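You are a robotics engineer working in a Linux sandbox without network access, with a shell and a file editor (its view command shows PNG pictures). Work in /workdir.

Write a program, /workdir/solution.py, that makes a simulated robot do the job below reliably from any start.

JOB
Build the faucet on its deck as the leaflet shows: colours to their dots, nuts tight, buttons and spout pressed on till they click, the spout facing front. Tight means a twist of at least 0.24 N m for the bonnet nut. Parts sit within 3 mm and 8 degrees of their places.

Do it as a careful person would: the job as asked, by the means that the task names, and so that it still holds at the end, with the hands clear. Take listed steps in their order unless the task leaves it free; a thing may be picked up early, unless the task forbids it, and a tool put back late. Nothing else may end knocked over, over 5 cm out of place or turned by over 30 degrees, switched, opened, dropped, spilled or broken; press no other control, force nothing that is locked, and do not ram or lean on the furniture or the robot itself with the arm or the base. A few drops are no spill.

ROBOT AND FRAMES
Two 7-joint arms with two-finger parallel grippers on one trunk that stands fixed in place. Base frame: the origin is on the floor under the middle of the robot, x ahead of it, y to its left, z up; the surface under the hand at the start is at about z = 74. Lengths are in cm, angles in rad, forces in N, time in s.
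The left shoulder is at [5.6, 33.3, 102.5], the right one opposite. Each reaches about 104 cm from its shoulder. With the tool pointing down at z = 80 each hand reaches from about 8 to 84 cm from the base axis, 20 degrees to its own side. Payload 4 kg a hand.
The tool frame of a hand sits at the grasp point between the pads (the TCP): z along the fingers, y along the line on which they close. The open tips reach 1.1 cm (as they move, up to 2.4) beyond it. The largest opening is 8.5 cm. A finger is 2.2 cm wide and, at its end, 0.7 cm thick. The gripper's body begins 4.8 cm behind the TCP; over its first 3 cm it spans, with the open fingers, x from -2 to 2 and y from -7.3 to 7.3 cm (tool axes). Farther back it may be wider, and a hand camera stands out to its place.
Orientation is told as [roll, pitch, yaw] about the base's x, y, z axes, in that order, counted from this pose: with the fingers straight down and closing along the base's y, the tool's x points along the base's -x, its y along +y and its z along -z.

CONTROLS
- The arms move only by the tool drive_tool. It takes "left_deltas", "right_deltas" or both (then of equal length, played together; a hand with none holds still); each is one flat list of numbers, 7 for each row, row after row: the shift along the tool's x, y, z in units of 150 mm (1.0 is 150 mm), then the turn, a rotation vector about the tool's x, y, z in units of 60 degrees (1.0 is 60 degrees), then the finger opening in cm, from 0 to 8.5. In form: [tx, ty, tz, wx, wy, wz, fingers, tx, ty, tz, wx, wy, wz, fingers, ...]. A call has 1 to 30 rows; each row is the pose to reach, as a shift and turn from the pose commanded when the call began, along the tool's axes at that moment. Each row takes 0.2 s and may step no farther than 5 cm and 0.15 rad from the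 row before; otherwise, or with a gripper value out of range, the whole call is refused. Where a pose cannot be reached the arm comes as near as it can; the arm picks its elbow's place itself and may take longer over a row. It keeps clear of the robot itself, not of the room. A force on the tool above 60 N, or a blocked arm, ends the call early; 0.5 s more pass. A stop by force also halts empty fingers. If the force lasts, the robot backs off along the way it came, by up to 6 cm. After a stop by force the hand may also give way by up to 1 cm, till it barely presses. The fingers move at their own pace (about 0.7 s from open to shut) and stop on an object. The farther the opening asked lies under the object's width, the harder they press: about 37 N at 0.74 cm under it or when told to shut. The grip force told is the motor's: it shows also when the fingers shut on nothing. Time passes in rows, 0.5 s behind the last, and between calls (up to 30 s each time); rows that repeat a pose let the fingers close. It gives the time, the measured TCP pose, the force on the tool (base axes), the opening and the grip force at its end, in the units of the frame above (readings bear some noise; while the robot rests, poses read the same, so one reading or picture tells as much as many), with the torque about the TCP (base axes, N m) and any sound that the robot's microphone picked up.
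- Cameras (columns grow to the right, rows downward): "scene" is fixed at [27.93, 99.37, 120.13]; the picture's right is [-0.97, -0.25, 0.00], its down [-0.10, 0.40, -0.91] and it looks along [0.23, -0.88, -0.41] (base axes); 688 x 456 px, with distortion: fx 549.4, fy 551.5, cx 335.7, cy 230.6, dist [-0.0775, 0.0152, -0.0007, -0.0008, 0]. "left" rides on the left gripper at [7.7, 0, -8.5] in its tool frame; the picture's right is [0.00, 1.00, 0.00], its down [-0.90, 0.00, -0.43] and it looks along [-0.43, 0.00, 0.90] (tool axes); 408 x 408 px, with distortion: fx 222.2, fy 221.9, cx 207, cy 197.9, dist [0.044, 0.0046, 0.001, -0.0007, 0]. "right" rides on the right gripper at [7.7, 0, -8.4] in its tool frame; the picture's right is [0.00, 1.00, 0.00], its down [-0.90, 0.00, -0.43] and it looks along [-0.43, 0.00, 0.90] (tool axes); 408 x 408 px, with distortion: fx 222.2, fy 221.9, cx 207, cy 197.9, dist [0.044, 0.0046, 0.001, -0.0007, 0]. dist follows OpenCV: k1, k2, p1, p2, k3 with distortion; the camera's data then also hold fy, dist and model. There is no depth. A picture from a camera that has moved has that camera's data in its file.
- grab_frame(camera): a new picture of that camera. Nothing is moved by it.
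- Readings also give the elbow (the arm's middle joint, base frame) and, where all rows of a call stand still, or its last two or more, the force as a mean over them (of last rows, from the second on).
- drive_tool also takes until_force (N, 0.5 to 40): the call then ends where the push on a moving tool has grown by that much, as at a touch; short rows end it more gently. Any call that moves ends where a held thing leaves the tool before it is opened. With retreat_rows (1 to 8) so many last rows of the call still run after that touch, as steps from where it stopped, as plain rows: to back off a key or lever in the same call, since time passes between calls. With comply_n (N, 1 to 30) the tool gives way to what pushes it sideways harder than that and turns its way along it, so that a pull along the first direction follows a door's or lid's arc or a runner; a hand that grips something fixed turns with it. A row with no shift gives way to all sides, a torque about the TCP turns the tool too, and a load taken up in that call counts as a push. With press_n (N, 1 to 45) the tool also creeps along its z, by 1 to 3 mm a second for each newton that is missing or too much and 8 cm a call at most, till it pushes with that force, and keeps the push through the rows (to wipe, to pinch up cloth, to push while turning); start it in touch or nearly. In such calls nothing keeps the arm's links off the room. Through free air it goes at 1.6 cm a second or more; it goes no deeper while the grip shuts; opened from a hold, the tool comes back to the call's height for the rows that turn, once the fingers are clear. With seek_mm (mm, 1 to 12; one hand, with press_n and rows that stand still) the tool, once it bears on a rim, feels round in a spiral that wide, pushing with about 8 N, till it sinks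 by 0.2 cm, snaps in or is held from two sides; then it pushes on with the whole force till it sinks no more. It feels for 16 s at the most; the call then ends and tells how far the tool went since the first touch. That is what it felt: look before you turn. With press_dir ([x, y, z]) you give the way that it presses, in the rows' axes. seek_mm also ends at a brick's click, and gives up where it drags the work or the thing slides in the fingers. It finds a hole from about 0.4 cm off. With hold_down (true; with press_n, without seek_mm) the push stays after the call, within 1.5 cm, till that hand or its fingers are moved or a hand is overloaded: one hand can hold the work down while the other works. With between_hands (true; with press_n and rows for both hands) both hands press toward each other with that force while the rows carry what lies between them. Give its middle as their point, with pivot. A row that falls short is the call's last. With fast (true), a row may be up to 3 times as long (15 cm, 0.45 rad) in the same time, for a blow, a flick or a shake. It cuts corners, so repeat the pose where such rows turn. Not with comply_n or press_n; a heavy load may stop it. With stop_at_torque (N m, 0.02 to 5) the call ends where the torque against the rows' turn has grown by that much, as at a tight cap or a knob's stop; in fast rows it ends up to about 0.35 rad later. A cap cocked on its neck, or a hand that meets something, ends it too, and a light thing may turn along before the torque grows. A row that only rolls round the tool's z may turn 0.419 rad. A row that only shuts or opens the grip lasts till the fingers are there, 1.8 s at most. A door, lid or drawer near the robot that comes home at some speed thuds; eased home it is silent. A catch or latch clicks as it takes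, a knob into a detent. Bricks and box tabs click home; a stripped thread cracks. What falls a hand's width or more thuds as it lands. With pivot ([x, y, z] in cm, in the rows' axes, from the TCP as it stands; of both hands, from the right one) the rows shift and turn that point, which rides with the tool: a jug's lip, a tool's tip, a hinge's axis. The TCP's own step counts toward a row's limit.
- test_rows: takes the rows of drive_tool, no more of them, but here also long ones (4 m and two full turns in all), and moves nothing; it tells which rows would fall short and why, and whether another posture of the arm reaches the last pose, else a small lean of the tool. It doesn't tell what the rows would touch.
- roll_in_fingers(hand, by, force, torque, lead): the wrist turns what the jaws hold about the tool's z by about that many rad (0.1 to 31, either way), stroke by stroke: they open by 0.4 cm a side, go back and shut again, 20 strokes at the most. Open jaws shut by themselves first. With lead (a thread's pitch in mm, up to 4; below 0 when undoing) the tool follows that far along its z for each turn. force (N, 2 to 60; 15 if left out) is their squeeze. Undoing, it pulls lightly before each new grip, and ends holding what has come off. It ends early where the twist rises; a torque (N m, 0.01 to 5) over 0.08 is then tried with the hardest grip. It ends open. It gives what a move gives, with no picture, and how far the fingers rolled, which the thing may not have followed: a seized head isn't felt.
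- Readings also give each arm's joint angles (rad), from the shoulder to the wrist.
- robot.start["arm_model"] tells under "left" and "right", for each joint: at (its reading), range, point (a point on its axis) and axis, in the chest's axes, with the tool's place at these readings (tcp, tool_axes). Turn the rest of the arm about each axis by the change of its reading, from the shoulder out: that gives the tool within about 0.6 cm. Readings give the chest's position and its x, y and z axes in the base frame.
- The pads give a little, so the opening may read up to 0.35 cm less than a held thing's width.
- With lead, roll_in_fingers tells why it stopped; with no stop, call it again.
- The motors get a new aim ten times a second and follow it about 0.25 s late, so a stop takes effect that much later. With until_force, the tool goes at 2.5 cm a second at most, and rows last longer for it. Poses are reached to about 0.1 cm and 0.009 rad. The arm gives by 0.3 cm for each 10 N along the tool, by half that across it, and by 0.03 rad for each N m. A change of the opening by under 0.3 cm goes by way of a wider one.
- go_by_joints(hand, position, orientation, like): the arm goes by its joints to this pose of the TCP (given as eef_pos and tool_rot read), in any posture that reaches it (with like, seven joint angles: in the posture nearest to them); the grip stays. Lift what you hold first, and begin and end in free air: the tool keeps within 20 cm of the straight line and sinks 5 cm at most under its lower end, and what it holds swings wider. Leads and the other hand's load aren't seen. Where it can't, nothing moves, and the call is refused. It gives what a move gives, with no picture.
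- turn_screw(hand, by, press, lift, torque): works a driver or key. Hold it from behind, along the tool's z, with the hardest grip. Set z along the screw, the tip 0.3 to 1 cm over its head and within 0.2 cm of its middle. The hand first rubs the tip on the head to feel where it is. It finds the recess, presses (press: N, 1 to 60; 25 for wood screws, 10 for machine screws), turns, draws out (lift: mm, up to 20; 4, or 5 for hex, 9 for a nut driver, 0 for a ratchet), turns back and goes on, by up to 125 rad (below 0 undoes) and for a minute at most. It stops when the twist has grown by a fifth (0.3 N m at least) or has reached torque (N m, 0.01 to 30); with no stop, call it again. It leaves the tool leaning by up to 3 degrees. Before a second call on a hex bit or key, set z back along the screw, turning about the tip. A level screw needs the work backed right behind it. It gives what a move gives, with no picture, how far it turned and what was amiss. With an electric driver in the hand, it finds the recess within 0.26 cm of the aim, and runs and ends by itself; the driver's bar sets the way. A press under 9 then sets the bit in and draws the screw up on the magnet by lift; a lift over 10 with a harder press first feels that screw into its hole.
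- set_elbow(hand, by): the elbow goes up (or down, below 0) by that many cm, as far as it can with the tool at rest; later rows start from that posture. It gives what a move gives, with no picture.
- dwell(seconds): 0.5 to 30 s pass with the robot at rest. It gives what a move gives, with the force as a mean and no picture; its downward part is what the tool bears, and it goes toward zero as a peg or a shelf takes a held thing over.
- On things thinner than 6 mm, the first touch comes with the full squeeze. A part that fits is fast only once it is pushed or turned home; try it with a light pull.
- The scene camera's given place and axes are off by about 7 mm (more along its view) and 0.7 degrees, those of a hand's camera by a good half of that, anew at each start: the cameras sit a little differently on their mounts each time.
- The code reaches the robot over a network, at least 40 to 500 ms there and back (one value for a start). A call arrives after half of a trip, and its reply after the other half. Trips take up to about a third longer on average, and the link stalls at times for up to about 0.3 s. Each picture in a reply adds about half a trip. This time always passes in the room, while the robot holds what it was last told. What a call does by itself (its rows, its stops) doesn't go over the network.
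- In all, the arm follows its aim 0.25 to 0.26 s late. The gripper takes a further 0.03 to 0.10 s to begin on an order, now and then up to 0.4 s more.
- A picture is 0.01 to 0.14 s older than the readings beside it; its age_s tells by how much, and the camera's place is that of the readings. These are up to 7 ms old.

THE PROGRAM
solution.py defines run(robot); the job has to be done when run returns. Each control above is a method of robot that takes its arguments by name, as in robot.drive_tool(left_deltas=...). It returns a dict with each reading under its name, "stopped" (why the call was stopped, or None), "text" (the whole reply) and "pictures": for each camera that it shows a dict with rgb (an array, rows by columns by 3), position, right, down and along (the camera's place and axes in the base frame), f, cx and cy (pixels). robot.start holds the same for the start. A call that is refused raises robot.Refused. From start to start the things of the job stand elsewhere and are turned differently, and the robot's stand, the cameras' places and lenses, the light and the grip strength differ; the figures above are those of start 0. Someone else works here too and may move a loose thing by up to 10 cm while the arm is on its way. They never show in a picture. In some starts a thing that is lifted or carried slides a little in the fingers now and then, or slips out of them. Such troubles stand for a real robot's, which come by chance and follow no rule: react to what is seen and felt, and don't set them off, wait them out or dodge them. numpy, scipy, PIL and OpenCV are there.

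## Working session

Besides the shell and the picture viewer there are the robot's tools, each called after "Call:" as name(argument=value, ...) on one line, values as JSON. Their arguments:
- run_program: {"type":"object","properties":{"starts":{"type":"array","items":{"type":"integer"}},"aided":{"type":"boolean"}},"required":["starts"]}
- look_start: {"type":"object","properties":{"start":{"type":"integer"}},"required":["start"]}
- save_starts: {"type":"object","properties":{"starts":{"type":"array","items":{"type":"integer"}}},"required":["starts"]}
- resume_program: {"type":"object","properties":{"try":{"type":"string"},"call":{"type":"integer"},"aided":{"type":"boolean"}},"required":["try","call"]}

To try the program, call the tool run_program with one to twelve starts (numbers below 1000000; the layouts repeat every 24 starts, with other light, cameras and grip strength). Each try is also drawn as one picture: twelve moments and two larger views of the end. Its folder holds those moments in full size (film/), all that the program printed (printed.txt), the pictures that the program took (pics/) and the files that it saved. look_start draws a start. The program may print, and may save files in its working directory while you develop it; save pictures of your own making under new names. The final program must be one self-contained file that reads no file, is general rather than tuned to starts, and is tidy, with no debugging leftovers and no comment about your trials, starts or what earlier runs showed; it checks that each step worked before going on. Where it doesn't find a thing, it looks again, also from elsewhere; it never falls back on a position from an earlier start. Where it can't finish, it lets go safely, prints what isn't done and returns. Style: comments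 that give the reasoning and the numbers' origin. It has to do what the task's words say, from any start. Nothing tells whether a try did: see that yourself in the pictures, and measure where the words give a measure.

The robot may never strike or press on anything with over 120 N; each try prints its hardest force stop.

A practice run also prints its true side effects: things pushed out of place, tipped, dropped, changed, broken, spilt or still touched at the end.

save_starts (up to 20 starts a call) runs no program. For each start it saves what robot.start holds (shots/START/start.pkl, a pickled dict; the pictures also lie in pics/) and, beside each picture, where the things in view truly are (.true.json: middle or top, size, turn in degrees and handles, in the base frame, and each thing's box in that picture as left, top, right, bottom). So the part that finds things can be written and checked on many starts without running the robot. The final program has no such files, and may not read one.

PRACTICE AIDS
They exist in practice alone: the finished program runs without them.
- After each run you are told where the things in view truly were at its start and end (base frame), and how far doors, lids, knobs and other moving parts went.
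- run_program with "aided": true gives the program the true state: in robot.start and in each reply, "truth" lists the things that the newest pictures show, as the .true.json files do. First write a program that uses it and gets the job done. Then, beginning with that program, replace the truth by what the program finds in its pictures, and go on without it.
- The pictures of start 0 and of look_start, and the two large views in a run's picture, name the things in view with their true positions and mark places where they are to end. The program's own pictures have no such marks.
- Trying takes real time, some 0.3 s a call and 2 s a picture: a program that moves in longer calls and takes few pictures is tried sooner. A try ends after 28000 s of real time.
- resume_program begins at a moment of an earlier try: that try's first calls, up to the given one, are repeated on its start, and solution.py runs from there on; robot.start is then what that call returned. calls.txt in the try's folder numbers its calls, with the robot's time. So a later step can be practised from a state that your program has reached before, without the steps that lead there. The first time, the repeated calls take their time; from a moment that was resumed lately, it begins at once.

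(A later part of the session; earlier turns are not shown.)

```bash
cd /workdir; cat src/h_job.py
```

```text
# --------------------------------------------------------------------------------- the job

ATTEMPTS = 10      # for one step; a part that has fallen on its head takes three
NUT_TWIST = 0.24   # N m, as the job asks
NUT_PITCH = 2.0    # mm
NUT_TRAVEL = 6 * PI   # the thread has three turns
NUT_TIGHT = 2.2    # height of the tight nut over the deck
# The loose-fitting parts fall home by themselves from this height; what could stop them is 0.8 cm or more above it.
GUIDED = {GASKET: 2.0, COVER: 2.5, FLANGE: 1.6, COLLAR: 1.0, SPRAYER: 1.6}
# Where to try a part that bears on a rim: the clearances are 0.06 cm and more, the errors up to 0.25.
PECKS = np.vstack([circle(0 * UP, 0.12, 6), circle(0 * UP, 0.22, 10)])


@dataclass(eq=False)
class Step:
    """One picture of the leaflet: which part, on which site along the deck, and its foot's height over the deck."""
    kind: Kind
    colour: str
    site: float
    seat: float

    def takes(self, thing):
        return (thing.kind, thing.colour) == (self.kind, self.colour)

    def __str__(self):
        place = {0: "middle post", HOLE_Y: "sprayer hole"}.get(self.site, "left valve" if self.site > 0 else "right valve")
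        return f"{self.colour + ' ' if self.colour else ''}{self.kind.name} at the {place}"


def leaflet_steps(sides):
    steps = [Step(GASKET, None, site, 0.0) for site in (VALVE_Y, 0, -VALVE_Y)]
    for colour in ("red", "blue"):
        site = sides[colour] * VALVE_Y
        steps += [Step(CARTRIDGE, colour, site, 0.85), Step(NUT, None, site, 2.75), Step(COVER, None, site, 0.4),
                  Step(HANDLE, None, site, 5.1), Step(BUTTON, colour, site, 7.1)]
    return steps + [Step(BUSH, None, 0, 0.8), Step(FLANGE, None, 0, 0.4), Step(SPOUT, None, 0, 2.8),
                    Step(COLLAR, None, HOLE_Y, -1.8), Step(SPRAYER, None, HOLE_Y, -1.2)]


class Job(Bench):
    site = None   # the place of the step in hand

    def goal(self, step):
        """The part of a step as it is to stand: handles square to the deck, the spout's outlet to the front."""
        pos = self.deck.at(0, step.site, DECK_TOP + step.seat)
        return Thing(step.kind, step.colour, pos, turn((self.deck.yaw + PI) * UP))

    def plan_step(self, thing, step):
        return plan_carry(self.arms, thing, self.room_round(thing), self.goal(step),
                          self.room(without=thing, site=step.site)) if thing.upright else None

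    def plan_regrip(self, thing):
        return plan_regrip(self.arms, thing, self.room_round(thing), lambda held: self.spots_for(thing, held))

    def choose(self, step):
        """The part that is easiest to bring to a step's place; one that was not seen is looked for from there."""
        def cost(thing):
            plan = self.plan_step(thing, step)
            return plan.cost + 0.01 * apart(thing.pos, goal.pos) if plan else np.inf

        goal = self.goal(step)
        return min(filter(step.takes, self.loose), key=cost, default=goal)

    # ---- taking and leaving

    def approach(self, thing, planner):
        """Bring the open jaws just over a part, measuring it on the way: it may be moved meanwhile."""
        for attempt in range(4):
            carry, was = planner(thing), replace(thing)
            if carry is None:
                raise Trouble(f"there is no way to grip the {thing.name}")
            arm, take = carry.arm, carry.take
            note("plan", thing.name, thing.pos, arm.hand, round(carry.cost, 2), take, carry.put)  # DEV
            self.engage(arm)
            back = take.axes[:, 2] if thing.upright else -UP
            arm.travel(take.shifted(-8 * back), self.room(), opening=min(thing.kind.width + 4, 8.5))
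            self.sight(arm.look(), thing)
            if apart(was.pos, thing.pos) > 1.5:
                continue
            twist = wrap(Rotation.from_matrix(thing.axes @ was.axes.T).as_rotvec()[2], PI / 2) * (thing.kind is HANDLE or not thing.upright)
            take = Pose(thing.middle + turn(twist * UP) @ (take.pos - was.middle), take.bearing + twist, take.tilt)
            arm.opening = carry.opening
            over = max(self.room().lowest(take, gripper_points(arm.opening), 1.25) + 0.8, take.pos[2] + 1.5)
            arm.move(take.at_height(max(over, arm.aim.pos[2])), take.at_height(over))
            # The fingers hide much of it here, so a doubt counts only twice.
            if attempt > 1 or by_edges(arm.look(), thing):
                return replace(carry, take=take)
        raise Trouble(f"the {thing.name} does not stay in its place")

    def pick(self, thing, planner):
        """Grip a loose part as planner(part) would.  Returns the plan."""
        carry = self.approach(thing, planner)
        arm, take, kind = carry.arm, carry.take, thing.kind
        if arm.lower(take.pos[2], 4, 0.5) and arm.pose().pos[2] > take.pos[2] + 0.4:
            raise Trouble(f"the fingers met something on their way to the {thing.name}")
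        arm.settle(take)
        arm.set_jaws(carry.width - 1.5)   # twice as far under its width as the full squeeze needs
        width = arm.read("width")
        note("grip", thing.name, width, arm.read("gripper_force"), arm.pose().pos - take.pos, round(take.bearing, 2), take.tilt)  # DEV
        if abs(width - carry.width) > (0.3 if thing.upright else 1.3) or arm.read("gripper_force") < 5 or width < 0.3:
            arm.set_jaws(carry.opening)
            self.mirages.append(thing.middle)
            raise Trouble(f"the jaws did not close on the {thing.name}")
        if width < carry.width - 0.6:
            arm.set_jaws(width - 1.5)
        if kind is HANDLE and thing.upright:
            thing.axes = turn((arm.pose().bearing + PI / 4) * UP)   # the jaws square it to themselves
        arm.held = as_held(thing, *arm.frame())
        self.loose.remove(thing)
        dev_held(arm, "gripped")  # DEV
        if thing.pos[2] > TABLE + 1:
            arm.move(arm.aim.shifted((4 if kind is SPOUT else 1.5) * UP), step=0.7)   # gently off its peg
        return carry

    def let_go(self, arm):
        """Open without pushing, and rise clear of the part.  Returns the part."""
        thing = arm.load()
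        arm.ease_off()
        arm.held = None
        arm.set_jaws(max(arm.read("width"), thing.kind.width) + ROOM_TO_LET_GO)
        clear = thing.surface()[:, 2].max() + 1.0 + tip_reach(arm.opening)
        with suppress(Trouble):   # at full stretch the arm may fall short; the next move rises first in any case
            if abs(arm.aim.tilt) > 0.7:   # fingers that lie so flat may be under a piece of it
                arm.move(arm.aim.shifted(-4.5 * arm.aim.axes[:, 2]), step=1.5)
            arm.move(arm.aim.at_height(max(clear, arm.aim.pos[2] + 6)), step=2.0)
        return thing

    def spots_for(self, thing, held):
        """Where to leave a part that is held so: bare places from which an arm can take it on, the nearest first."""
        if thing.kind is SPOUT and putting_tilt(held)[2]:
            return [self.peg]   # it cannot stand without
        spots = np.array([(x, y, TABLE) for x in np.arange(36, 76, 3.0) for y in np.arange(-54, 55, 3.0)])
        spots = spots[self.room(without=thing).tops(spots, max(5.0, np.ceil(thing.kind.reach))) < TABLE + 0.1]
        arms = [arm for arm in self.arms if apart(arm.shoulder, self.site) < 72] or self.arms
        spots = [spot for spot in spots[depth_inside(self.mat, spots) > 7]
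                 if min(apart(arm.shoulder, spot) for arm in arms) < 66]
        return sorted(spots, key=lambda spot: apart(spot, thing.pos) + apart(spot, self.site))

    def way_down(self, arm):
        """The best pose in which to leave the held part, or None."""
        return best_put(arm, arm.held, arm.read("width"), self.room(), self.spots_for(arm.load(), arm.held))

    def set_down(self, arm, pose):
        """Leave the held part where it is in that pose, or lower.  Returns it; it is not yet counted as loose."""
        there = arm.held.carried(pose.pos, pose.axes)
        if there.kind is SPOUT and there.upright:
            self.insert(arm, replace(there, pos=self.peg), pose.bearing, 2.5)
        else:
            arm.travel(pose, self.room())
            arm.lower(pose.pos[2] - 2.0, 3, 0.25)
        return self.let_go(arm)

    def put_aside(self, arm):
        """Set down a part that could not be set in; it may have slid in the jaws, and a new grip mends that."""
        arm.move(arm.aim.shifted(3 * UP), step=0.7)
        pose = self.way_down(arm)
        if pose is None:
            raise GiveUp(f"there is no place to leave the {arm.held.name}")
        return self.set_down(arm, pose)

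    def regrip(self, thing):
        """Set a part down anew: within reach, with room round it, and upright or half way there.  Returns it."""
        carry = self.pick(thing, self.plan_regrip)
        arm, stood = carry.arm, thing.upright and thing.kind is not SPOUT
        thing = self.set_down(arm, self.way_down(arm) or carry.put)
        if stood:   # else it is not sure how it came to rest
            thing = replace(thing, pos=np.r_[thing.pos[:2], TABLE], axes=turn(thing.yaw * UP))
            self.loose.append(thing)
        else:
            arm.park(self.room())
        return thing

    def neighbours(self, thing):
        """The loose parts within 3 cm of a part, the nearest first."""
        def gap(other):
            return np.linalg.norm((thing.surface()[:, None] - other.surface())[..., :2], axis=-1).min()

        return [other for other in sorted(self.loose, key=gap) if other is not thing and gap(other) < 3]

    def drag(self, thing):
        """Roll or slide a part out of a corner.  It has to be looked for afterwards."""
        plan = plan_drag(self.arms, thing, self.room_round(thing))
        if plan is None:   # perhaps it has knocked a neighbour away, which then only seems to be in the way
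            raise Trouble(f"the {thing.name} cannot be reached", next(iter(self.neighbours(thing)), None))
        arm, first, last = plan
        note("drag", thing.name, arm.hand, first, last)  # DEV
        self.engage(arm)
        arm.travel(first, self.room(), opening=0)
        self.loose.remove(thing)
        arm.lower(first.pos[2] - 2 * thing.kind.reach, 3, 0.25)
        # The arm gives 0.03 cm for each N, so 0.15 cm lower it bears on the part with 5 N.
        arm.drive(arm.aim.toward(last.at_height(arm.aim.pos[2] - 0.15), 0.5), until_force=10)
        arm.move(arm.aim.at_height(first.pos[2] + 4), step=1.5)
        arm.balked.append(first)

    # ---- setting in

    def line_up(self, arm, goal, bearing):
        """Bring the held part upright over what stands on its place.  Returns the pose in which it is seated."""
        if goal.kind is SPOUT:
            bearing += wrap(goal.yaw - arm.held.carried(goal.pos, holding_pose(arm.held, goal.pos, bearing).axes).yaw)
        seated = holding_pose(arm.held, goal.pos, bearing)
        above = seated.shifted((self.room().tops(goal.pos[None], 0.5)[0] + 0.7 - goal.pos[2]) * UP)
        arm.travel(above, self.room())
        if not arm.lower(above.pos[2], 4, 0.5):
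            arm.settle(above)
        return seated

    def insert(self, arm, goal, bearing, guided):
        """Lower the held part to its seat; wherever it bears higher than guided over that, feel for the way on."""
        seated, arm.heard = self.line_up(arm, goal, bearing), ""
        dev_held(arm, "above")  # DEV
        # The collar is held by its rim; the sideways drag of the spiral would swing it over.
        seeks, pecks = 0 if goal.kind is COLLAR else 2, list(PECKS)
        was, force = np.inf, 4
        for _ in range(30):
            # A chamfer's sideways push ends the call too, but leaves the hand nearer the middle.
            arm.lower(min(seated.pos[2], arm.aim.pos[2]) - 2.0, force, 0.3)
            high, force = arm.load().pos[2] - goal.pos[2], 7
            note("insert", goal.name, round(high, 2), arm.load().pos[:2] - goal.pos[:2], arm.heard)  # DEV
            # It may have slid down in the jaws, so it counts as seated from 0.45 cm higher.
            if high < 0.45 or (goal.kind in SNAPS and arm.clicked()):
                return
            if high < was - 0.1:
                was = high
            elif high < guided:
                return
            elif seeks:
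                arm.drive([arm.aim], press_n=20 if goal.kind is SPOUT else 8,   # the spout clicks at up to 17 N
                          seek_mm=4, press_dir=(-UP @ arm.aim.axes).tolist())
                arm.aim, seeks = arm.pose(), seeks - 1
            elif pecks:
                lifted = arm.aim.shifted(0.3 * UP)
                arm.drive([lifted] + 3 * [seated.shifted(pecks.pop(0)).at_height(lifted.pos[2])])
                force = 3
            else:
                break
        raise Trouble(f"the {goal.name} did not go on")

    def press_home(self, arm, goal):
        """Press the held part down, harder each time, till it clicks."""
        for force in (10, 20, 30):
            if not arm.clicked():
                arm.lower(arm.aim.pos[2] - 0.03 * force - 0.6, force, 0.15)   # the arm gives 0.03 cm for each N
                arm.ease_off()
                note("press", force, arm.load().pos - goal.pos, arm.heard)  # DEV
        # One that bears 30 N at the depth of its seat has clicked before.
        if not arm.clicked() and arm.load().pos[2] > goal.pos[2] + 0.1:
            raise Trouble(f"the {goal.name} did not click")

    def mount(self, thing, step):
        goal = self.goal(step)
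        # A part that slipped out over its place may have fallen right home.
        if step.kind in SNAPS + (HANDLE,) or apart(thing.pos, goal.pos) > 0.4 or thing.pos[2] > goal.pos[2] + 0.4:
            carry = self.pick(thing, lambda part: self.plan_step(part, step))
            arm = carry.arm
            self.insert(arm, goal, carry.put.bearing, GUIDED.get(step.kind, 0))
            if step.kind in SNAPS:
                self.press_home(arm, goal)
            self.let_go(arm)
            dev_after(arm, goal)  # DEV
            if fit([arm.look()], goal.kind.shape, goal.pos, goal.axes, on_table(0.4))[2] < 0.2:
                raise Trouble(f"the {goal.name} does not show in its place", goal)
        else:
            self.loose.remove(thing)
        self.mounted.append(goal)

    def place(self, step):
        """Get the part of one step to its seat, whatever befalls it on the way."""
        self.site, thing = self.goal(step).pos, self.choose(step)
        for attempt in range(ATTEMPTS):
            try:
                for arm in self.arms:
                    thing = self.put_aside(arm) if arm.held else thing
                if thing not in self.loose:
                    thing = self.search(thing)
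                if not step.takes(thing):   # it was only in the way
                    thing = self.choose(step)
                if not self.plan_step(thing, step) and not self.plan_regrip(thing):
                    thing = next((other for other in self.neighbours(thing)
                                  if other.kind is not SPOUT and self.plan_regrip(other)), thing)
                if step.takes(thing) and self.plan_step(thing, step):
                    return self.mount(thing, step)
                if self.plan_regrip(thing):
                    thing = self.regrip(thing)
                else:
                    self.drag(thing)
            except Trouble as trouble:
                print(f"{step}: {trouble}")
                for arm in self.arms:
                    arm.balked.append(arm.goal)
                thing = trouble.astray or thing
                if thing in self.loose and (trouble.astray or attempt):   # a second failure calls for a closer look
                    self.loose.remove(thing)
        raise GiveUp(f"{ATTEMPTS} attempts at the {step} failed")

    # ---- the nuts

    def twist(self, arm, pose):
        """Turn the nut on with the hardest grip, a little at a time.  Returns the twist that it bore."""
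        arm.move(pose)
        arm.settle(pose)
        idle, twists = arm.read("torque")[2], [0.0]
        arm.set_jaws(0)
        # The twist peaks each time the pads slip over one of its twelve corners, 0.52 rad apart.
        while len(twists) <= 16 and max(twists) < 1.9 * NUT_TWIST:
            arm.drive([replace(arm.aim, bearing=arm.aim.bearing - by) for by in (0.025, 0.05)])
            twists.append(arm.read("torque")[2] - idle)
        arm.set_jaws(NUT.width + ROOM_TO_LET_GO)
        note("twist", np.array(twists))  # DEV
        return max(twists) - 0.06   # twice the readings' scatter

    def tighten(self, nut, step):
        """Run the nut down its thread, then prove the twist by the wrist's own reading."""
        rolled = 0.0
        for _ in range(4):
            try:
                room = self.room(site=step.site)
                _, pose, arm = min(((*best_grip(arm, nut, 0.0, room, ROOM_TO_GRIP), arm) for arm in self.arms),
                                   key=lambda option: option[0])
                if pose is None:
                    break
                self.engage(arm)
                arm.travel(pose, self.room(), opening=NUT.width + ROOM_TO_GRIP)
                arm.lower(pose.pos[2], 4, 0.5)
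                arm.settle(pose)
                # One call rolls some 16 rad.  A stop long before the thread's end is only a rough spot.
                for _ in range(4):
                    stopped, angle = arm.roll(by=25, lead=NUT_PITCH, torque=0.8 * NUT_TWIST)
                    rolled += angle
                    note("roll", rolled, stopped, arm.aim.pos - pose.pos, arm.heard)  # DEV
                    if rolled > NUT_TRAVEL + (-1.3 if stopped else 2):
                        break
                # The nut has sunk by its three turns; the stroke is set evenly about the free bearing.
                twist = self.twist(arm, replace(pose.shifted(-0.35 * UP), bearing=pose.bearing + 0.4))
                arm.move(arm.aim.shifted(8 * UP), step=2.0)
                if twist >= NUT_TWIST:
                    nut.pos[2] = DECK_TOP + NUT_TIGHT
                    return
            except Trouble as trouble:
                print(f"{step}: {trouble}")
        raise GiveUp(f"the {step} did not come tight")

    # ---- all of it

    def withdraw(self):
        """Leave what is still held on the mat, and take the hands away."""
        for arm in self.arms:
            with suppress(Trouble, GiveUp):
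                if arm.held:
                    self.loose.append(self.put_aside(arm))
            with suppress(Trouble):
                if arm.held:   # no place was found for it: it is left on whatever lies under it
                    arm.lower(TABLE, 3, 0.5)
                    self.let_go(arm)
                arm.park(self.room())

    def build(self):
        left = ["everything"]
        try:
            self.explore()
            left = leaflet_steps(self.deck.sides)
            while left:
                self.mirages.clear()
                for arm in self.arms:
                    arm.balked.clear()
                self.place(left[0])
                if left[0].kind is NUT:
                    self.tighten(self.mounted[-1], left[0])
                left.pop(0)
            print("The faucet is built.")
        except Exception as reason:   # whatever it is, the hands have to let go and come away
            note("CRASH" if not isinstance(reason, GiveUp) else "!giveup", __import__("traceback").format_exc())  # DEV
            print(f"Stopped: {reason}.  Not done: {', '.join(map(str, left))}.")
        self.withdraw()
        dev_final(self)  # DEV


def run(robot):
    Job(robot).build()
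```

```bash
cd /workdir; cat src/a_head.py src/b_shapes.py src/c_view.py
```

```text
"""Builds the kitchen faucet of the leaflet on its deck.

The hand cameras survey the bench and are calibrated on the deck.  Each part is then
found by its colours, measured by fitting its outline to close pictures, gripped with
the hand and the lean that reach it, set in by feel and looked at once more.

Lengths are in cm, angles in rad, forces in N.  The sizes of the parts, the deck and the
gripper were measured in calibrated camera pictures, to about half a millimetre.
"""
import itertools
from contextlib import suppress
from dataclasses import dataclass, replace
from functools import lru_cache

import cv2
import numpy as np
from scipy.optimize import least_squares
from scipy.spatial.transform import Rotation

PI = np.pi
EX, EY, UP = np.eye(3)
TABLE = 74.0
BENCH = np.array([[20.0, -78.0], [98.0, 70.0]])   # corners of the stretch that the arms can work

# The deck, from the foot of its middle post: x to the back, y to the left; heights over the floor.
DECK_TOP = TABLE + 3.4
VALVE_TOP = DECK_TOP + 2.95
POST_TOP = DECK_TOP + 6.0
VALVE_Y, DOT_X, HOLE_Y = 10.2, -4.2, -18.8
SITES = (VALVE_Y, 0, -VALVE_Y, HOLE_Y)
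DECK_MIDDLE_Y, DECK_HALF = -4.0, (5.5, 18.5)

# The leaflet's stand: half its width, its height, and how far it leans back per cm of height.
LEAFLET_HALF, LEAFLET_HEIGHT, LEAFLET_LEAN = 20.5, 26.5, 0.54

# The spout: radius of its bend, and the height over its foot at which the bend begins.
BEND, BEND_Z = 4.5, 8.6


class Trouble(Exception):
    """A step went wrong in a way that another attempt may mend."""

    def __init__(self, message, astray=None):
        super().__init__(message)
        self.astray = astray   # a part that has to be looked for, at its last known place


class GiveUp(Exception):
    """The job cannot be carried on."""


def unit(v):
    v = np.asarray(v, float)
    return v / np.maximum(np.linalg.norm(v, axis=-1, keepdims=True), 1e-9)


def turn(rotvec):
    return Rotation.from_rotvec(rotvec).as_matrix()


def heading(angle):
    return np.array([np.cos(angle), np.sin(angle), 0.0])


def circle(centre, radius, count=16):
    return centre + radius * np.array([heading(2 * PI * k / count) for k in range(count)])


def wrap(angle, period=2 * PI):
    return (angle + period / 2) % period - period / 2


def apart(a, b):
    """Distance seen from above."""
    return float(np.hypot(a[0] - b[0], a[1] - b[1]))


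def depth_inside(outline, places):
    """How far places lie inside a convex outline, seen from above; below 0 outside."""
    inward = unit(np.cross(UP, np.roll(outline, -1, 0) - outline))
    inward *= np.sign(np.sum(inward * (outline.mean(0) - outline)))
    return (places @ inward.T - np.sum(inward * outline, 1)).min(-1)


def ramp(x, zero, one):
    return np.clip((x - zero) / (one - zero), 0, 1).astype(np.float32)


# ---------------------------------------------------------------------------------- shapes

class Lathe:
    """A round body about its own z, with the edges that a camera sees on it.

    outer and bore are lists of (radius, height); rings are the corners that show as edges.
    """

    def __init__(self, outer, bore=((0, 0), (0, 1)), rings=(), at=(0, 0, 0), axis=UP):
        self.outer, self.bore, self.rings = np.array(outer, float), np.array(bore, float), rings
        self.at = np.array(at, float)
        self.axes = Rotation.align_vectors([axis], [UP])[0].as_matrix()

    def inside(self, points):
        q = (points - self.at) @ self.axes
        rho, z = np.hypot(q[..., 0], q[..., 1]), q[..., 2]
        bore = np.interp(z, self.bore[:, 1], self.bore[:, 0])
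        skin = 0.035   # so that a point on the surface does not hide itself
        return ((z > self.outer[0, 1] + skin) & (z < self.outer[-1, 1] - skin)
                & (rho < np.interp(z, self.outer[:, 1], self.outer[:, 0]) - skin)
                & ((bore == 0) | (rho > bore + skin)))

    def edges(self, eye):
        """Points and directions of the rings and of the flanks' outline, six to the cm."""
        eye = (eye - self.at) @ self.axes
        points, along = [np.zeros((0, 3))], [np.zeros((0, 3))]
        for r, z in self.rings:
            a = np.linspace(0, 2 * PI, 4 * int(max(5, 9 * r)), endpoint=False)
            points.append(np.c_[r * np.cos(a), r * np.sin(a), np.full(len(a), z)])
            along.append(np.c_[-np.sin(a), np.cos(a), 0 * a])
        facing, off = np.arctan2(eye[1], eye[0]), max(np.hypot(eye[0], eye[1]), 1e-6)
        for (r0, z0), (r1, z1) in zip(self.outer, self.outer[1:]):
            grazing = (r0 + (r1 - r0) / max(z1 - z0, 1e-6) * (eye[2] - z0)) / off
            if z1 - z0 < 0.5 or abs(grazing) > 0.9:
                continue
            for a in (facing + np.arccos(grazing), facing - np.arccos(grazing)):
                foot, top = r0 * heading(a) + z0 * UP, r1 * heading(a) + z1 * UP
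                n = max(1, int(6 * np.linalg.norm(np.cross(top - foot, unit(eye - foot)))))
                points.append(foot + (np.arange(n)[:, None] + 0.5) / n * (top - foot))
                along.append(np.tile(unit(top - foot), (n, 1)))
        return np.vstack(points) @ self.axes.T + self.at, np.vstack(along) @ self.axes.T

    def surface(self, scale=1.0):
        """Points on the outer surface, for the room that the body takes."""
        return np.vstack([circle(z * UP, scale * r, 12) for r, z in self.outer]) @ self.axes.T + self.at


def seen_edges(shape, eye):
    """The edges of a shape (a list of lathes) that it does not hide from the eye itself."""
    points, along = (np.vstack(x) for x in zip(*(piece.edges(eye) for piece in shape)))
    steps = np.linspace(0.35, 3.3, 40)[:, None] ** 2
    sight = points[:, None] + unit(eye - points)[:, None] * steps
    hidden = np.any([piece.inside(sight).any(1) for piece in shape], 0)
    return points[~hidden], along[~hidden]


def flat(*radii):
    return [Lathe([(0, 0), (0, 0.01)], rings=[(r, 0) for r in radii])]


def spout_line(angles):
    """The middle of the spout's bend; its foot is at the origin and its outlet toward +x."""
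    return np.c_[BEND * (1 - np.cos(angles)), 0 * angles, BEND_Z + BEND * np.sin(angles)]


def spout_shape():
    line = spout_line(np.linspace(0, PI, 11))
    bend = [Lathe([(0.9, -0.1), (0.9, np.linalg.norm(b - a) + 0.1)], at=a, axis=unit(b - a))
            for a, b in zip(line, line[1:])]
    return bend + [Lathe([(1.35, 0), (1.35, 3.7), (1.05, 4.7), (0.9, 4.7), (0.9, BEND_Z)],
                         rings=[(1.35, 0), (1.05, 4.7)]),
                   Lathe([(1.1, 6.2), (1.1, 7.7), (0.9, 7.7), (0.9, BEND_Z)],
                         rings=[(1.1, 6.2), (1.1, 7.7)], at=2 * BEND * EX)]


def handle_shape():
    arm = [(0.45, 1.0), (0.45, 2.3), (0.65, 2.45), (0.65, 2.75), (0.38, 3.0)]
    return [Lathe([(1.1, 0), (1.1, 2)], [(0.43, 0), (0.43, 2)], [(1.1, 0), (1.1, 2), (0.43, 2)])] + [
        Lathe(arm, rings=[(0.65, 2.6), (0.38, 3.0)], at=1.2 * UP, axis=heading(k * PI / 2)) for k in range(4)]


@dataclass(eq=False)
class Kind:
    """One sort of part.

    tint is its main colour class.  zones tell how it looks from above when it stands: (tint,
    height, inner radius, outer radius), where a tint with a leading "-" must be absent and
    "own" stands for the part's red or blue.  width is what the jaws close on, tip the height
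    of their ends over the part's foot, and lean the most that the tool may lean when the part
    is set into its place.
    """
    name: str
    shape: list
    tint: str
    zones: list
    width: float
    tip: float
    lean: float

    def __post_init__(self):
        self.surface = np.vstack([piece.surface() for piece in self.shape])
        self.height = self.surface[:, 2].max()
        self.radius = np.hypot(*self.surface[:, :2].T).max()
        self.middle = (self.surface.min(0) + self.surface.max(0)) / 2
        self.reach = np.linalg.norm(self.surface - self.middle, axis=1).max()
        foot = self.surface[self.surface[:, 2] < 0.15]
        self.topples = np.arctan2(np.hypot(*foot[:, :2].T).max(), self.middle[2])   # the lean at which it falls over


GASKET = Kind(
    "gasket", [Lathe([(2.6, 0), (2.6, 0.4)], [(1.5, 0), (1.5, 0.4)], [(2.6, 0), (2.6, 0.4), (1.5, 0.4)])],
    "dark", [("dark", 0.4, 1.7, 2.35), ("-dark", 0.4, 0, 1.0), ("-dark", 0.3, 3.1, 3.5)],
    width=5.2, tip=-0.25, lean=0.65)
CARTRIDGE = Kind(
    "cartridge", [Lathe([(0.95, 0.1), (0.95, 2.1), (1.28, 2.1), (1.28, 2.5), (0.72, 2.5), (0.72, 3.7), (0.38, 3.7),
                         (0.38, 7.1)], rings=[(0.95, 0.1), (1.28, 2.1), (1.28, 2.5), (0.36, 7.07)])],
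    "own", [("own", 2.4, 0.6, 1.1), ("warm", 6.4, 0, 0.2), ("-own", 2.3, 2.0, 2.5)],
    width=0.8, tip=4.6, lean=0.65)
NUT = Kind(
    "bonnet nut", [Lathe([(1.8, 0), (1.8, 1.6)], [(1.45, 0), (1.45, 1.2), (0.8, 1.2), (0.8, 1.6)],
                         [(1.78, 0), (1.8, 1.57), (0.8, 1.6), (0.8, 1.2), (1.45, 0)])],
    "warm", [("warm", 1.6, 1.0, 1.6), ("-warm", 0.8, 2.5, 2.9), ("-pale", 1.6, 0, 0.5)],
    width=3.55, tip=0.3, lean=0.36)
COVER = Kind(
    "valve cover", [Lathe([(2.6, 0), (2.6, 1.2), (2.35, 1.6), (2.2, 4.2), (0.55, 4.7)],
                          [(2.05, 0), (2.05, 4.0), (0.55, 4.0), (0.55, 4.7)], [(2.6, 0), (2.2, 4.2), (0.55, 4.7)])],
    "grey", [("grey", 4.45, 0.8, 1.9), ("mat", 2.3, 3.6, 4.1), ("-dark", 4.45, 0.8, 1.9)],
    width=4.55, tip=2.0, lean=0.65)
HANDLE = Kind(
    "cross handle", handle_shape(),
    "grey", [("grey", 2.0, 0.5, 1.0), ("cross", 1.3, 1.5, 2.8), ("mat", 1.0, 3.6, 4.0)],
    width=3.3, tip=0.3, lean=0.36)
BUTTON = Kind(
    "index button", [Lathe([(0.93, 0), (0.93, 1.1), (0.5, 1.33)], [(0.43, 0), (0.43, 0.9), (0, 0.9)],
                           [(0.92, 0.03), (0.93, 1.08), (0.43, 0)])],
    "own", [("own", 1.0, 0, 0.65), ("-own", 0.7, 1.45, 1.9), ("-warm", 5.2, 0, 0.3)],
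    width=1.88, tip=0.25, lean=0.36)
BUSH = Kind(
    "swivel bush", [Lathe([(1.39, 0), (1.39, 2)], [(0.95, 0), (0.95, 2)], [(1.39, 0), (1.39, 2), (0.98, 2)])],
    "grey", [("white", 2.0, 1.0, 1.3), ("-white", 2.0, 0, 0.5), ("mat", 1.0, 2.1, 2.7)],
    width=2.75, tip=0.4, lean=0.65)
FLANGE = Kind(
    "spout flange", [Lathe([(2.6, 0), (2.6, 0.85), (2.1, 1.4)], [(1.5, 0), (1.5, 1.4)],
                           [(2.6, 0), (2.6, 0.85), (2.1, 1.4), (1.5, 1.4)])],
    "grey", [("grey", 1.25, 1.65, 2.35), ("mat", 0.7, 0, 0.8), ("mat", 0.5, 3.1, 3.6)],
    width=5.18, tip=0.17, lean=0.36)
SPOUT = Kind("spout", spout_shape(), "grey", [], width=1.8, tip=7.9, lean=0.36)
COLLAR = Kind(
    "sprayer collar", [Lathe([(1.35, 0), (1.35, 1.8), (2.1, 1.8), (2.1, 3)], [(0.95, 0), (0.95, 2.6), (1.2, 3)],
                             [(1.35, 0), (2.1, 1.8), (2.1, 3), (0.95, 2.6)])],
    "dark", [("-mat", 3.0, 1.2, 1.9), ("dark", 2.8, 0.8, 1.9), ("mat", 2.3, 2.8, 3.3)],
    width=4.15, tip=1.95, lean=0.36)
SPRAYER = Kind(
    "side sprayer", [Lathe([(0.85, 0), (0.85, 2.2), (1.28, 2.2), (1.4, 8.5), (1.5, 8.6), (1.75, 9.3), (1.75, 10.3),
                            (1.4, 10.8)], rings=[(0.85, 0), (1.28, 2.2), (1.5, 8.6), (1.75, 9.3), (1.75, 10.3)])],
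    "grey", [("grey", 10.6, 0, 1.2), ("dark", 10.0, 1.3, 1.6), ("-black", 10.8, 0, 0.5), ("-dark", 9.7, 2.4, 2.9)],
    width=3.45, tip=8.2, lean=0.65)
REVERSIBLE = (GASKET, BUSH)   # the same either way up
SNAPS = (BUTTON, SPOUT)       # pressed on till they click

# The parts that lie about on the bench: (kind, colour, how many).
KIT = [(GASKET, None, 3), (CARTRIDGE, "red", 1), (CARTRIDGE, "blue", 1), (NUT, None, 2), (COVER, None, 2),
       (HANDLE, None, 2), (BUTTON, "red", 1), (BUTTON, "blue", 1), (BUSH, None, 1), (FLANGE, None, 1),
       (COLLAR, None, 1), (SPRAYER, None, 1)]
RACK_TOP = TABLE + 1.4    # the gaskets lie on pedestals
HOLDER_TOP = TABLE + 1.1  # the spout stands on a peg in a wooden block
PEG_TOP = HOLDER_TOP + 3.5


@dataclass(eq=False)
class Thing:
    """A part and where it is: the middle of its foot and its axes."""
    kind: Kind
    colour: str
    pos: np.ndarray
    axes: np.ndarray

    @property
    def name(self):
        return f"{self.colour} {self.kind.name}" if self.colour else self.kind.name

    @property
    def tint(self):
        return self.colour or self.kind.tint

    @property
    def yaw(self):
        return np.arctan2(self.axes[1, 0], self.axes[0, 0])

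    @property
    def middle(self):
        return self.pos + self.axes @ self.kind.middle

    @property
    def lean(self):
        return np.arccos(np.clip(self.axes[2, 2], -1, 1))

    @property
    def upright(self):
        return self.lean < 0.12

    def turned(self, rotvec, pivot):
        return replace(self, pos=pivot + turn(rotvec) @ (self.pos - pivot), axes=turn(rotvec) @ self.axes)

    def surface(self):
        return self.kind.surface @ self.axes.T + self.pos

    def columns(self):
        """The room that it takes, as (outline, top) for each of its pieces."""
        clouds = [piece.surface() @ self.axes.T + self.pos for piece in self.kind.shape]
        return [(cloud, cloud[:, 2].max()) for cloud in clouds]

    def within(self, pos, axes):
        """The same part, told in the frame with that origin and those axes."""
        return replace(self, pos=(self.pos - pos) @ axes, axes=axes.T @ self.axes)

    def carried(self, pos, axes):
        """The reverse of within."""
        return replace(self, pos=pos + axes @ self.pos, axes=axes @ self.axes)


# -------------------------------------------------------------------------------- pictures

def tip_reach(opening):
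    """How far the finger ends lie beyond the TCP: 1.1 open, 2.4 shut, on links 5.7 long."""
    return np.sqrt(5.715 ** 2 - (opening / 2 - 0.55) ** 2) - 3.28


def mat_colour(images):
    """Log colour of the green mat, the white balance for all of one camera's pictures."""
    logs = np.vstack([log_colour(rgb)[:200:3, ::3].reshape(-1, 3) for rgb in images])
    green = logs[(logs[:, 0] < -0.02) & (logs[:, 1] < 0.02) & (logs[:, 2] > 3.5)]
    if len(green) < 500:
        raise GiveUp("the bench is not in view")
    return np.median(green, 0)


def log_colour(rgb):
    logs = np.log(cv2.GaussianBlur(np.asarray(rgb, np.float32), (0, 0), 0.6) + 8)
    return np.dstack([logs[..., 0] - logs[..., 1], logs[..., 2] - logs[..., 1], logs[..., 1]])


class Camera:
    """A hand camera: its nominal mount, the error of that mount, and the mat's colour in it."""

    def __init__(self, picture, tool_pos, tool_axes):
        axes = np.array([picture["right"], picture["down"], picture["along"]], float).T
        self.mount_pos = (np.array(picture["position"]) - tool_pos) @ tool_axes
        self.mount_axes = tool_axes.T @ Rotation.from_matrix(axes).as_matrix()
        self.error = np.zeros(6)   # shift and turn, in the camera's own axes
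        self.mat = mat_colour([picture["rgb"]])


class View:
    """One picture of a hand camera, with the geometry and the colour classes read from it.

    Its place is taken from the tool's readings, so that what is seen and what is gripped share one frame.
    """

    def __init__(self, picture, camera, opening, tool_pos, tool_axes):
        self.camera, self.opening, self.tool_pos, self.tool_axes = camera, opening, tool_pos, tool_axes
        self.rgb = np.asarray(picture["rgb"], np.uint8)
        self.brightness = float(np.median(np.sqrt(self.rgb[:200:2, ::2] + 6.0)))
        self.size = np.array(self.rgb.shape[1::-1])
        self.focal = np.array([picture["f"], picture.get("fy", picture["f"])], float)
        self.centre = np.array([picture["cx"], picture["cy"]], float)
        self.dist = np.array(picture.get("dist", np.zeros(5)), float)
        self.refresh()

    def refresh(self):
        """Take over the camera's present calibration."""
        camera, axes = self.camera, self.tool_axes @ self.camera.mount_axes
        self.eye = self.tool_pos + self.tool_axes @ camera.mount_pos + axes @ camera.error[:3]
        self.axes = axes @ turn(camera.error[3:])
        self._tints = None

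    def pixels(self, points):
        return self.project(*np.moveaxis(np.asarray(points, float), -1, 0))

    def project(self, *place):
        """The pixels of points given as x, y and z apart, so that a grid needs no array of its points."""
        x, y, depth = (sum((place[k] - float(self.eye[k])) * float(axis[k]) for k in range(3)) for axis in self.axes.T)
        x, y = (np.clip(q / np.maximum(depth, 1e-3), -2, 2) for q in (x, y))
        (k1, k2, p1, p2), (fx, fy), (cx, cy) = self.dist[:4].tolist(), self.focal.tolist(), self.centre.tolist()
        rr = x * x + y * y
        grow = 1 + rr * (k1 + k2 * rr) + 2 * (p1 * y + p2 * x)
        return np.stack([(x * grow + p2 * rr) * fx + cx, (y * grow + p1 * rr) * fy + cy], -1)

    def rays(self, pixels):
        lens = np.array([[self.focal[0], 0, self.centre[0]], [0, self.focal[1], self.centre[1]], [0, 0, 1]])
        q = cv2.undistortPoints(np.array(pixels, float).reshape(-1, 1, 2), lens, self.dist).reshape(-1, 2)
        return np.c_[q, np.ones(len(q))] @ self.axes.T

    def behind_gripper(self, points, margin):
        """Whether the sight of each point crosses the fingers, their links or the palm."""
        eye = (self.eye - self.tool_pos) @ self.tool_axes
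        sight = (points - self.tool_pos) @ self.tool_axes - eye
        half, tip = self.opening / 2, tip_reach(self.opening)
        hidden = np.zeros(len(points), bool)
        for x in (2.0, 1.12, 0.4, -0.4, -1.12, -2.0):
            t = (x - eye[0]) / np.minimum(sight[:, 0], -1e-6)
            y, z = np.abs(eye[1] + t * sight[:, 1]), eye[2] + t * sight[:, 2]
            back = tip - z
            gap = np.interp(z, [-7.3, tip - 4.4], [0.6, half]) - margin
            flank = half + 1.5 + 1.3 * np.maximum(back - 3.2, 0) + margin
            begins = -margin if abs(x) < 2 else 3.7 - margin
            hidden |= (t < 1) & (((back > begins) & (y > gap) & (y < flank)) | (z < margin - 4.8))
        return hidden

    def shows(self, points, margin=0.1):
        uv = self.pixels(points)
        return (uv > 3).all(-1) & (uv < self.size - 4).all(-1) & ~self.behind_gripper(points, margin)

    def mask(self, test):
        """A picture that is 1 round the rays that pass a test; every fourth pixel is tried."""
        cols, rows = np.meshgrid(np.arange(1.5, self.size[0], 4), np.arange(1.5, self.size[1], 4))
        passed = test(self.rays(np.c_[cols.ravel(), rows.ravel()])).reshape(cols.shape).astype(np.float32)
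        return (cv2.resize(passed, tuple(self.size)) >= 0.25).astype(np.float32)

    def mark_strange(self, room, mat):
        """Add the tint "strange": what shows where the room has nothing but bare mat."""
        def bare(rays):
            steps = rays / -np.minimum(rays[:, 2:], -0.05)
            clear = [room.tops(self.eye + (self.eye[2] - z) * steps, 0.25) < z for z in np.arange(TABLE + 0.2, self.eye[2] - 5, 0.5)]
            return np.all(clear, 0) & (depth_inside(mat, self.eye + (self.eye[2] - TABLE) * steps) > 1)

        known = self.mask(lambda rays: ~bare(rays))
        self.tints["strange"] = ((255 - self.tints["mat"]) * (1 - known)).astype(np.uint8)

    @property
    def tints(self):
        """Soft maps (0 to 255) of the colour classes, and of where the gripper leaves the view free.

        Against the mat, in logs of red/green and blue/green: grey lies at (0.17, 0.11),
        red at (0.95, 0), blue at (-0.1, 0.55), wood at (0.39, -0.26), brass at (0.37, -0.52).
        """
        if self._tints is None:
            a, b, level = np.moveaxis(log_colour(self.rgb) - self.camera.mat.astype(np.float32), -1, 0)
            free = 1 - self.mask(lambda rays: self.behind_gripper(self.eye + 100 * rays, 0.3))
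            mat = ramp(np.hypot(a, b), 0.15, 0.09)
            # Shadows of the arms darken whole stretches, so brightness counts against the mat nearby.
            small = cv2.resize(np.dstack([mat * free * level, mat * free]), (34, 34), interpolation=cv2.INTER_AREA)
            small = cv2.resize(cv2.GaussianBlur(small, (0, 0), 2.5), tuple(self.size))
            level = level - small[..., 0] / (small[..., 1] + 0.02)
            red = ramp(a, 0.45, 0.62) * ramp(b, -0.35, -0.22)
            warm = ramp(b, -0.1, -0.2) * (1 - red)
            grey = ramp(np.hypot(a - 0.18, b - 0.11), 0.17, 0.11) * ramp(a + 0.6 * b, 0.09, 0.16)
            tints = dict(
                free=free, mat=mat, red=red, blue=ramp(b - a, 0.25, 0.4), warm=warm, grey=grey,
                wood=warm * ramp(b, -0.46, -0.38), pale=ramp(level, -0.5, -0.2) * warm,
                white=grey * ramp(level, 0.12, 0.3), paper=(1 - mat) * ramp(level, -0.2, 0.0),
                dark=ramp(np.hypot(a - 0.2, b - 0.1), 0.22, 0.15) * ramp(level, -0.1, -0.3),
                black=ramp(level, -0.9, -1.25))
            self._tints = {name: (255 * tint).astype(np.uint8) for name, tint in tints.items()}
        return self._tints

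    def sample(self, tint, uv):
        """A tint (0 to 1) at a table of pixels, and how far each is in free view."""
        value, free = (cv2.remap(self.tints[name], uv.astype(np.float32), None, cv2.INTER_LINEAR) / np.float32(255)
                       for name in (tint, "free"))
        return value * free, free

    def edge_strength(self, uv, normal):
        """0 to 1 for an edge across each normal; it saturates, so that glints do not outweigh the rest."""
        low = np.clip(uv.min((0, 1)).astype(int) - 4, 0, self.size - 8)
        high = np.clip(uv.max((0, 1)).astype(int) + 5, low + 8, self.size)
        image = np.sqrt(self.rgb[low[1]:high[1], low[0]:high[0]].astype(np.float32) + 6) / self.brightness
        image = cv2.GaussianBlur(cv2.resize(image, None, fx=2, fy=2, interpolation=cv2.INTER_CUBIC), (0, 0), 1.1)
        uv = 2 * (uv - low.astype(np.float32)) + 0.5
        gx, gy = (cv2.remap(cv2.Sobel(image, cv2.CV_32F, *order) / 4, uv, None, cv2.INTER_LINEAR)
                  for order in ((1, 0), (0, 1)))
        nx, ny = normal[:, :1].astype(np.float32), normal[:, 1:].astype(np.float32)
        across, lengthwise = gx * nx + gy * ny, gy * nx - gx * ny
        g = np.sqrt(np.einsum("...c,...c", across, across)) - 0.7 * np.sqrt(np.einsum("...c,...c", lengthwise, lengthwise))
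        g = np.maximum(g, 0)
        return g / (g + 0.08)


def slide(direction, span):
    """A freedom for fit: a shift by up to span."""
    return np.r_[direction, 0, 0, 0] * span


def spin(axis, span):
    """A freedom for fit: a turn by up to span."""
    return np.r_[0, 0, 0, axis] * span


def on_table(span):
    return [slide(EX, span), slide(EY, span)]


def search_rounds(count):
    """The rounds of a search over count freedoms: (moves as shares of their spans, span left for the next)."""
    if count > 4:   # a full grid would be too large
        moves = np.random.default_rng(0).normal(0, 0.5, (6, 400, count))
        return [(np.vstack([np.zeros(count), some]), 0.6) for some in moves]
    return [(np.array(list(itertools.product(np.linspace(-1, 1, 2 * n + 1), repeat=count))), 1.3 / n)
            for n in ((15, 12, 6, 4)[count - 1], 3, 3, 3)]


def edges_in_view(view, shape, pos, axes):
    """A shape's edge points that a picture shows, their pixels, and the edges' normals in the picture."""
    points, along = seen_edges(shape, (view.eye - pos) @ axes)
    points, along = points @ axes.T + pos, along @ axes.T
    free = view.shows(points)
    uv = view.pixels(points[free])
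    tangent = unit(view.pixels(points[free] + 0.01 * along[free]) - uv)
    return points[free], uv, np.c_[-tangent[:, 1], tangent[:, 0]]


def fit(views, shape, pos, axes, freedoms, pivot=None):
    """Move a shape within its freedoms till its edges lie on the pictures' edges.

    Returns place, axes and mean edge strength.
    """
    pos, freedoms = np.array(pos, float), np.array(freedoms, float)
    pivot = pos if pivot is None else pivot
    quality = 0.0
    for grid, shrink in search_rounds(len(freedoms)):
        total, count = np.zeros(len(grid)), 0
        for view in views:
            points, uv, normal = edges_in_view(view, shape, pos, axes)
            if len(points) < 8:
                continue
            flows = np.array([view.pixels(points + 0.1 * (f[:3] + np.cross(f[3:], points - pivot))) - uv
                              for f in freedoms]) / 0.1
            for k in range(0, len(grid), 700):
                moved = (uv + np.einsum("gf,fpc->gpc", grid[k:k + 700], flows)).astype(np.float32)
                total[k:k + 700] += view.edge_strength(moved, normal).sum(1)
            count += len(points)
        if not count:
            break
        best = np.argmax(total - 1e-6 * (grid ** 2).sum(1))
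        move, quality = grid[best] @ freedoms, total[best] / count
        pos, pivot = turn(move[3:]) @ (pos - pivot) + pivot + move[:3], pivot + move[:3]
        axes = turn(move[3:]) @ axes
        freedoms = freedoms * shrink
    return pos, axes, quality
```

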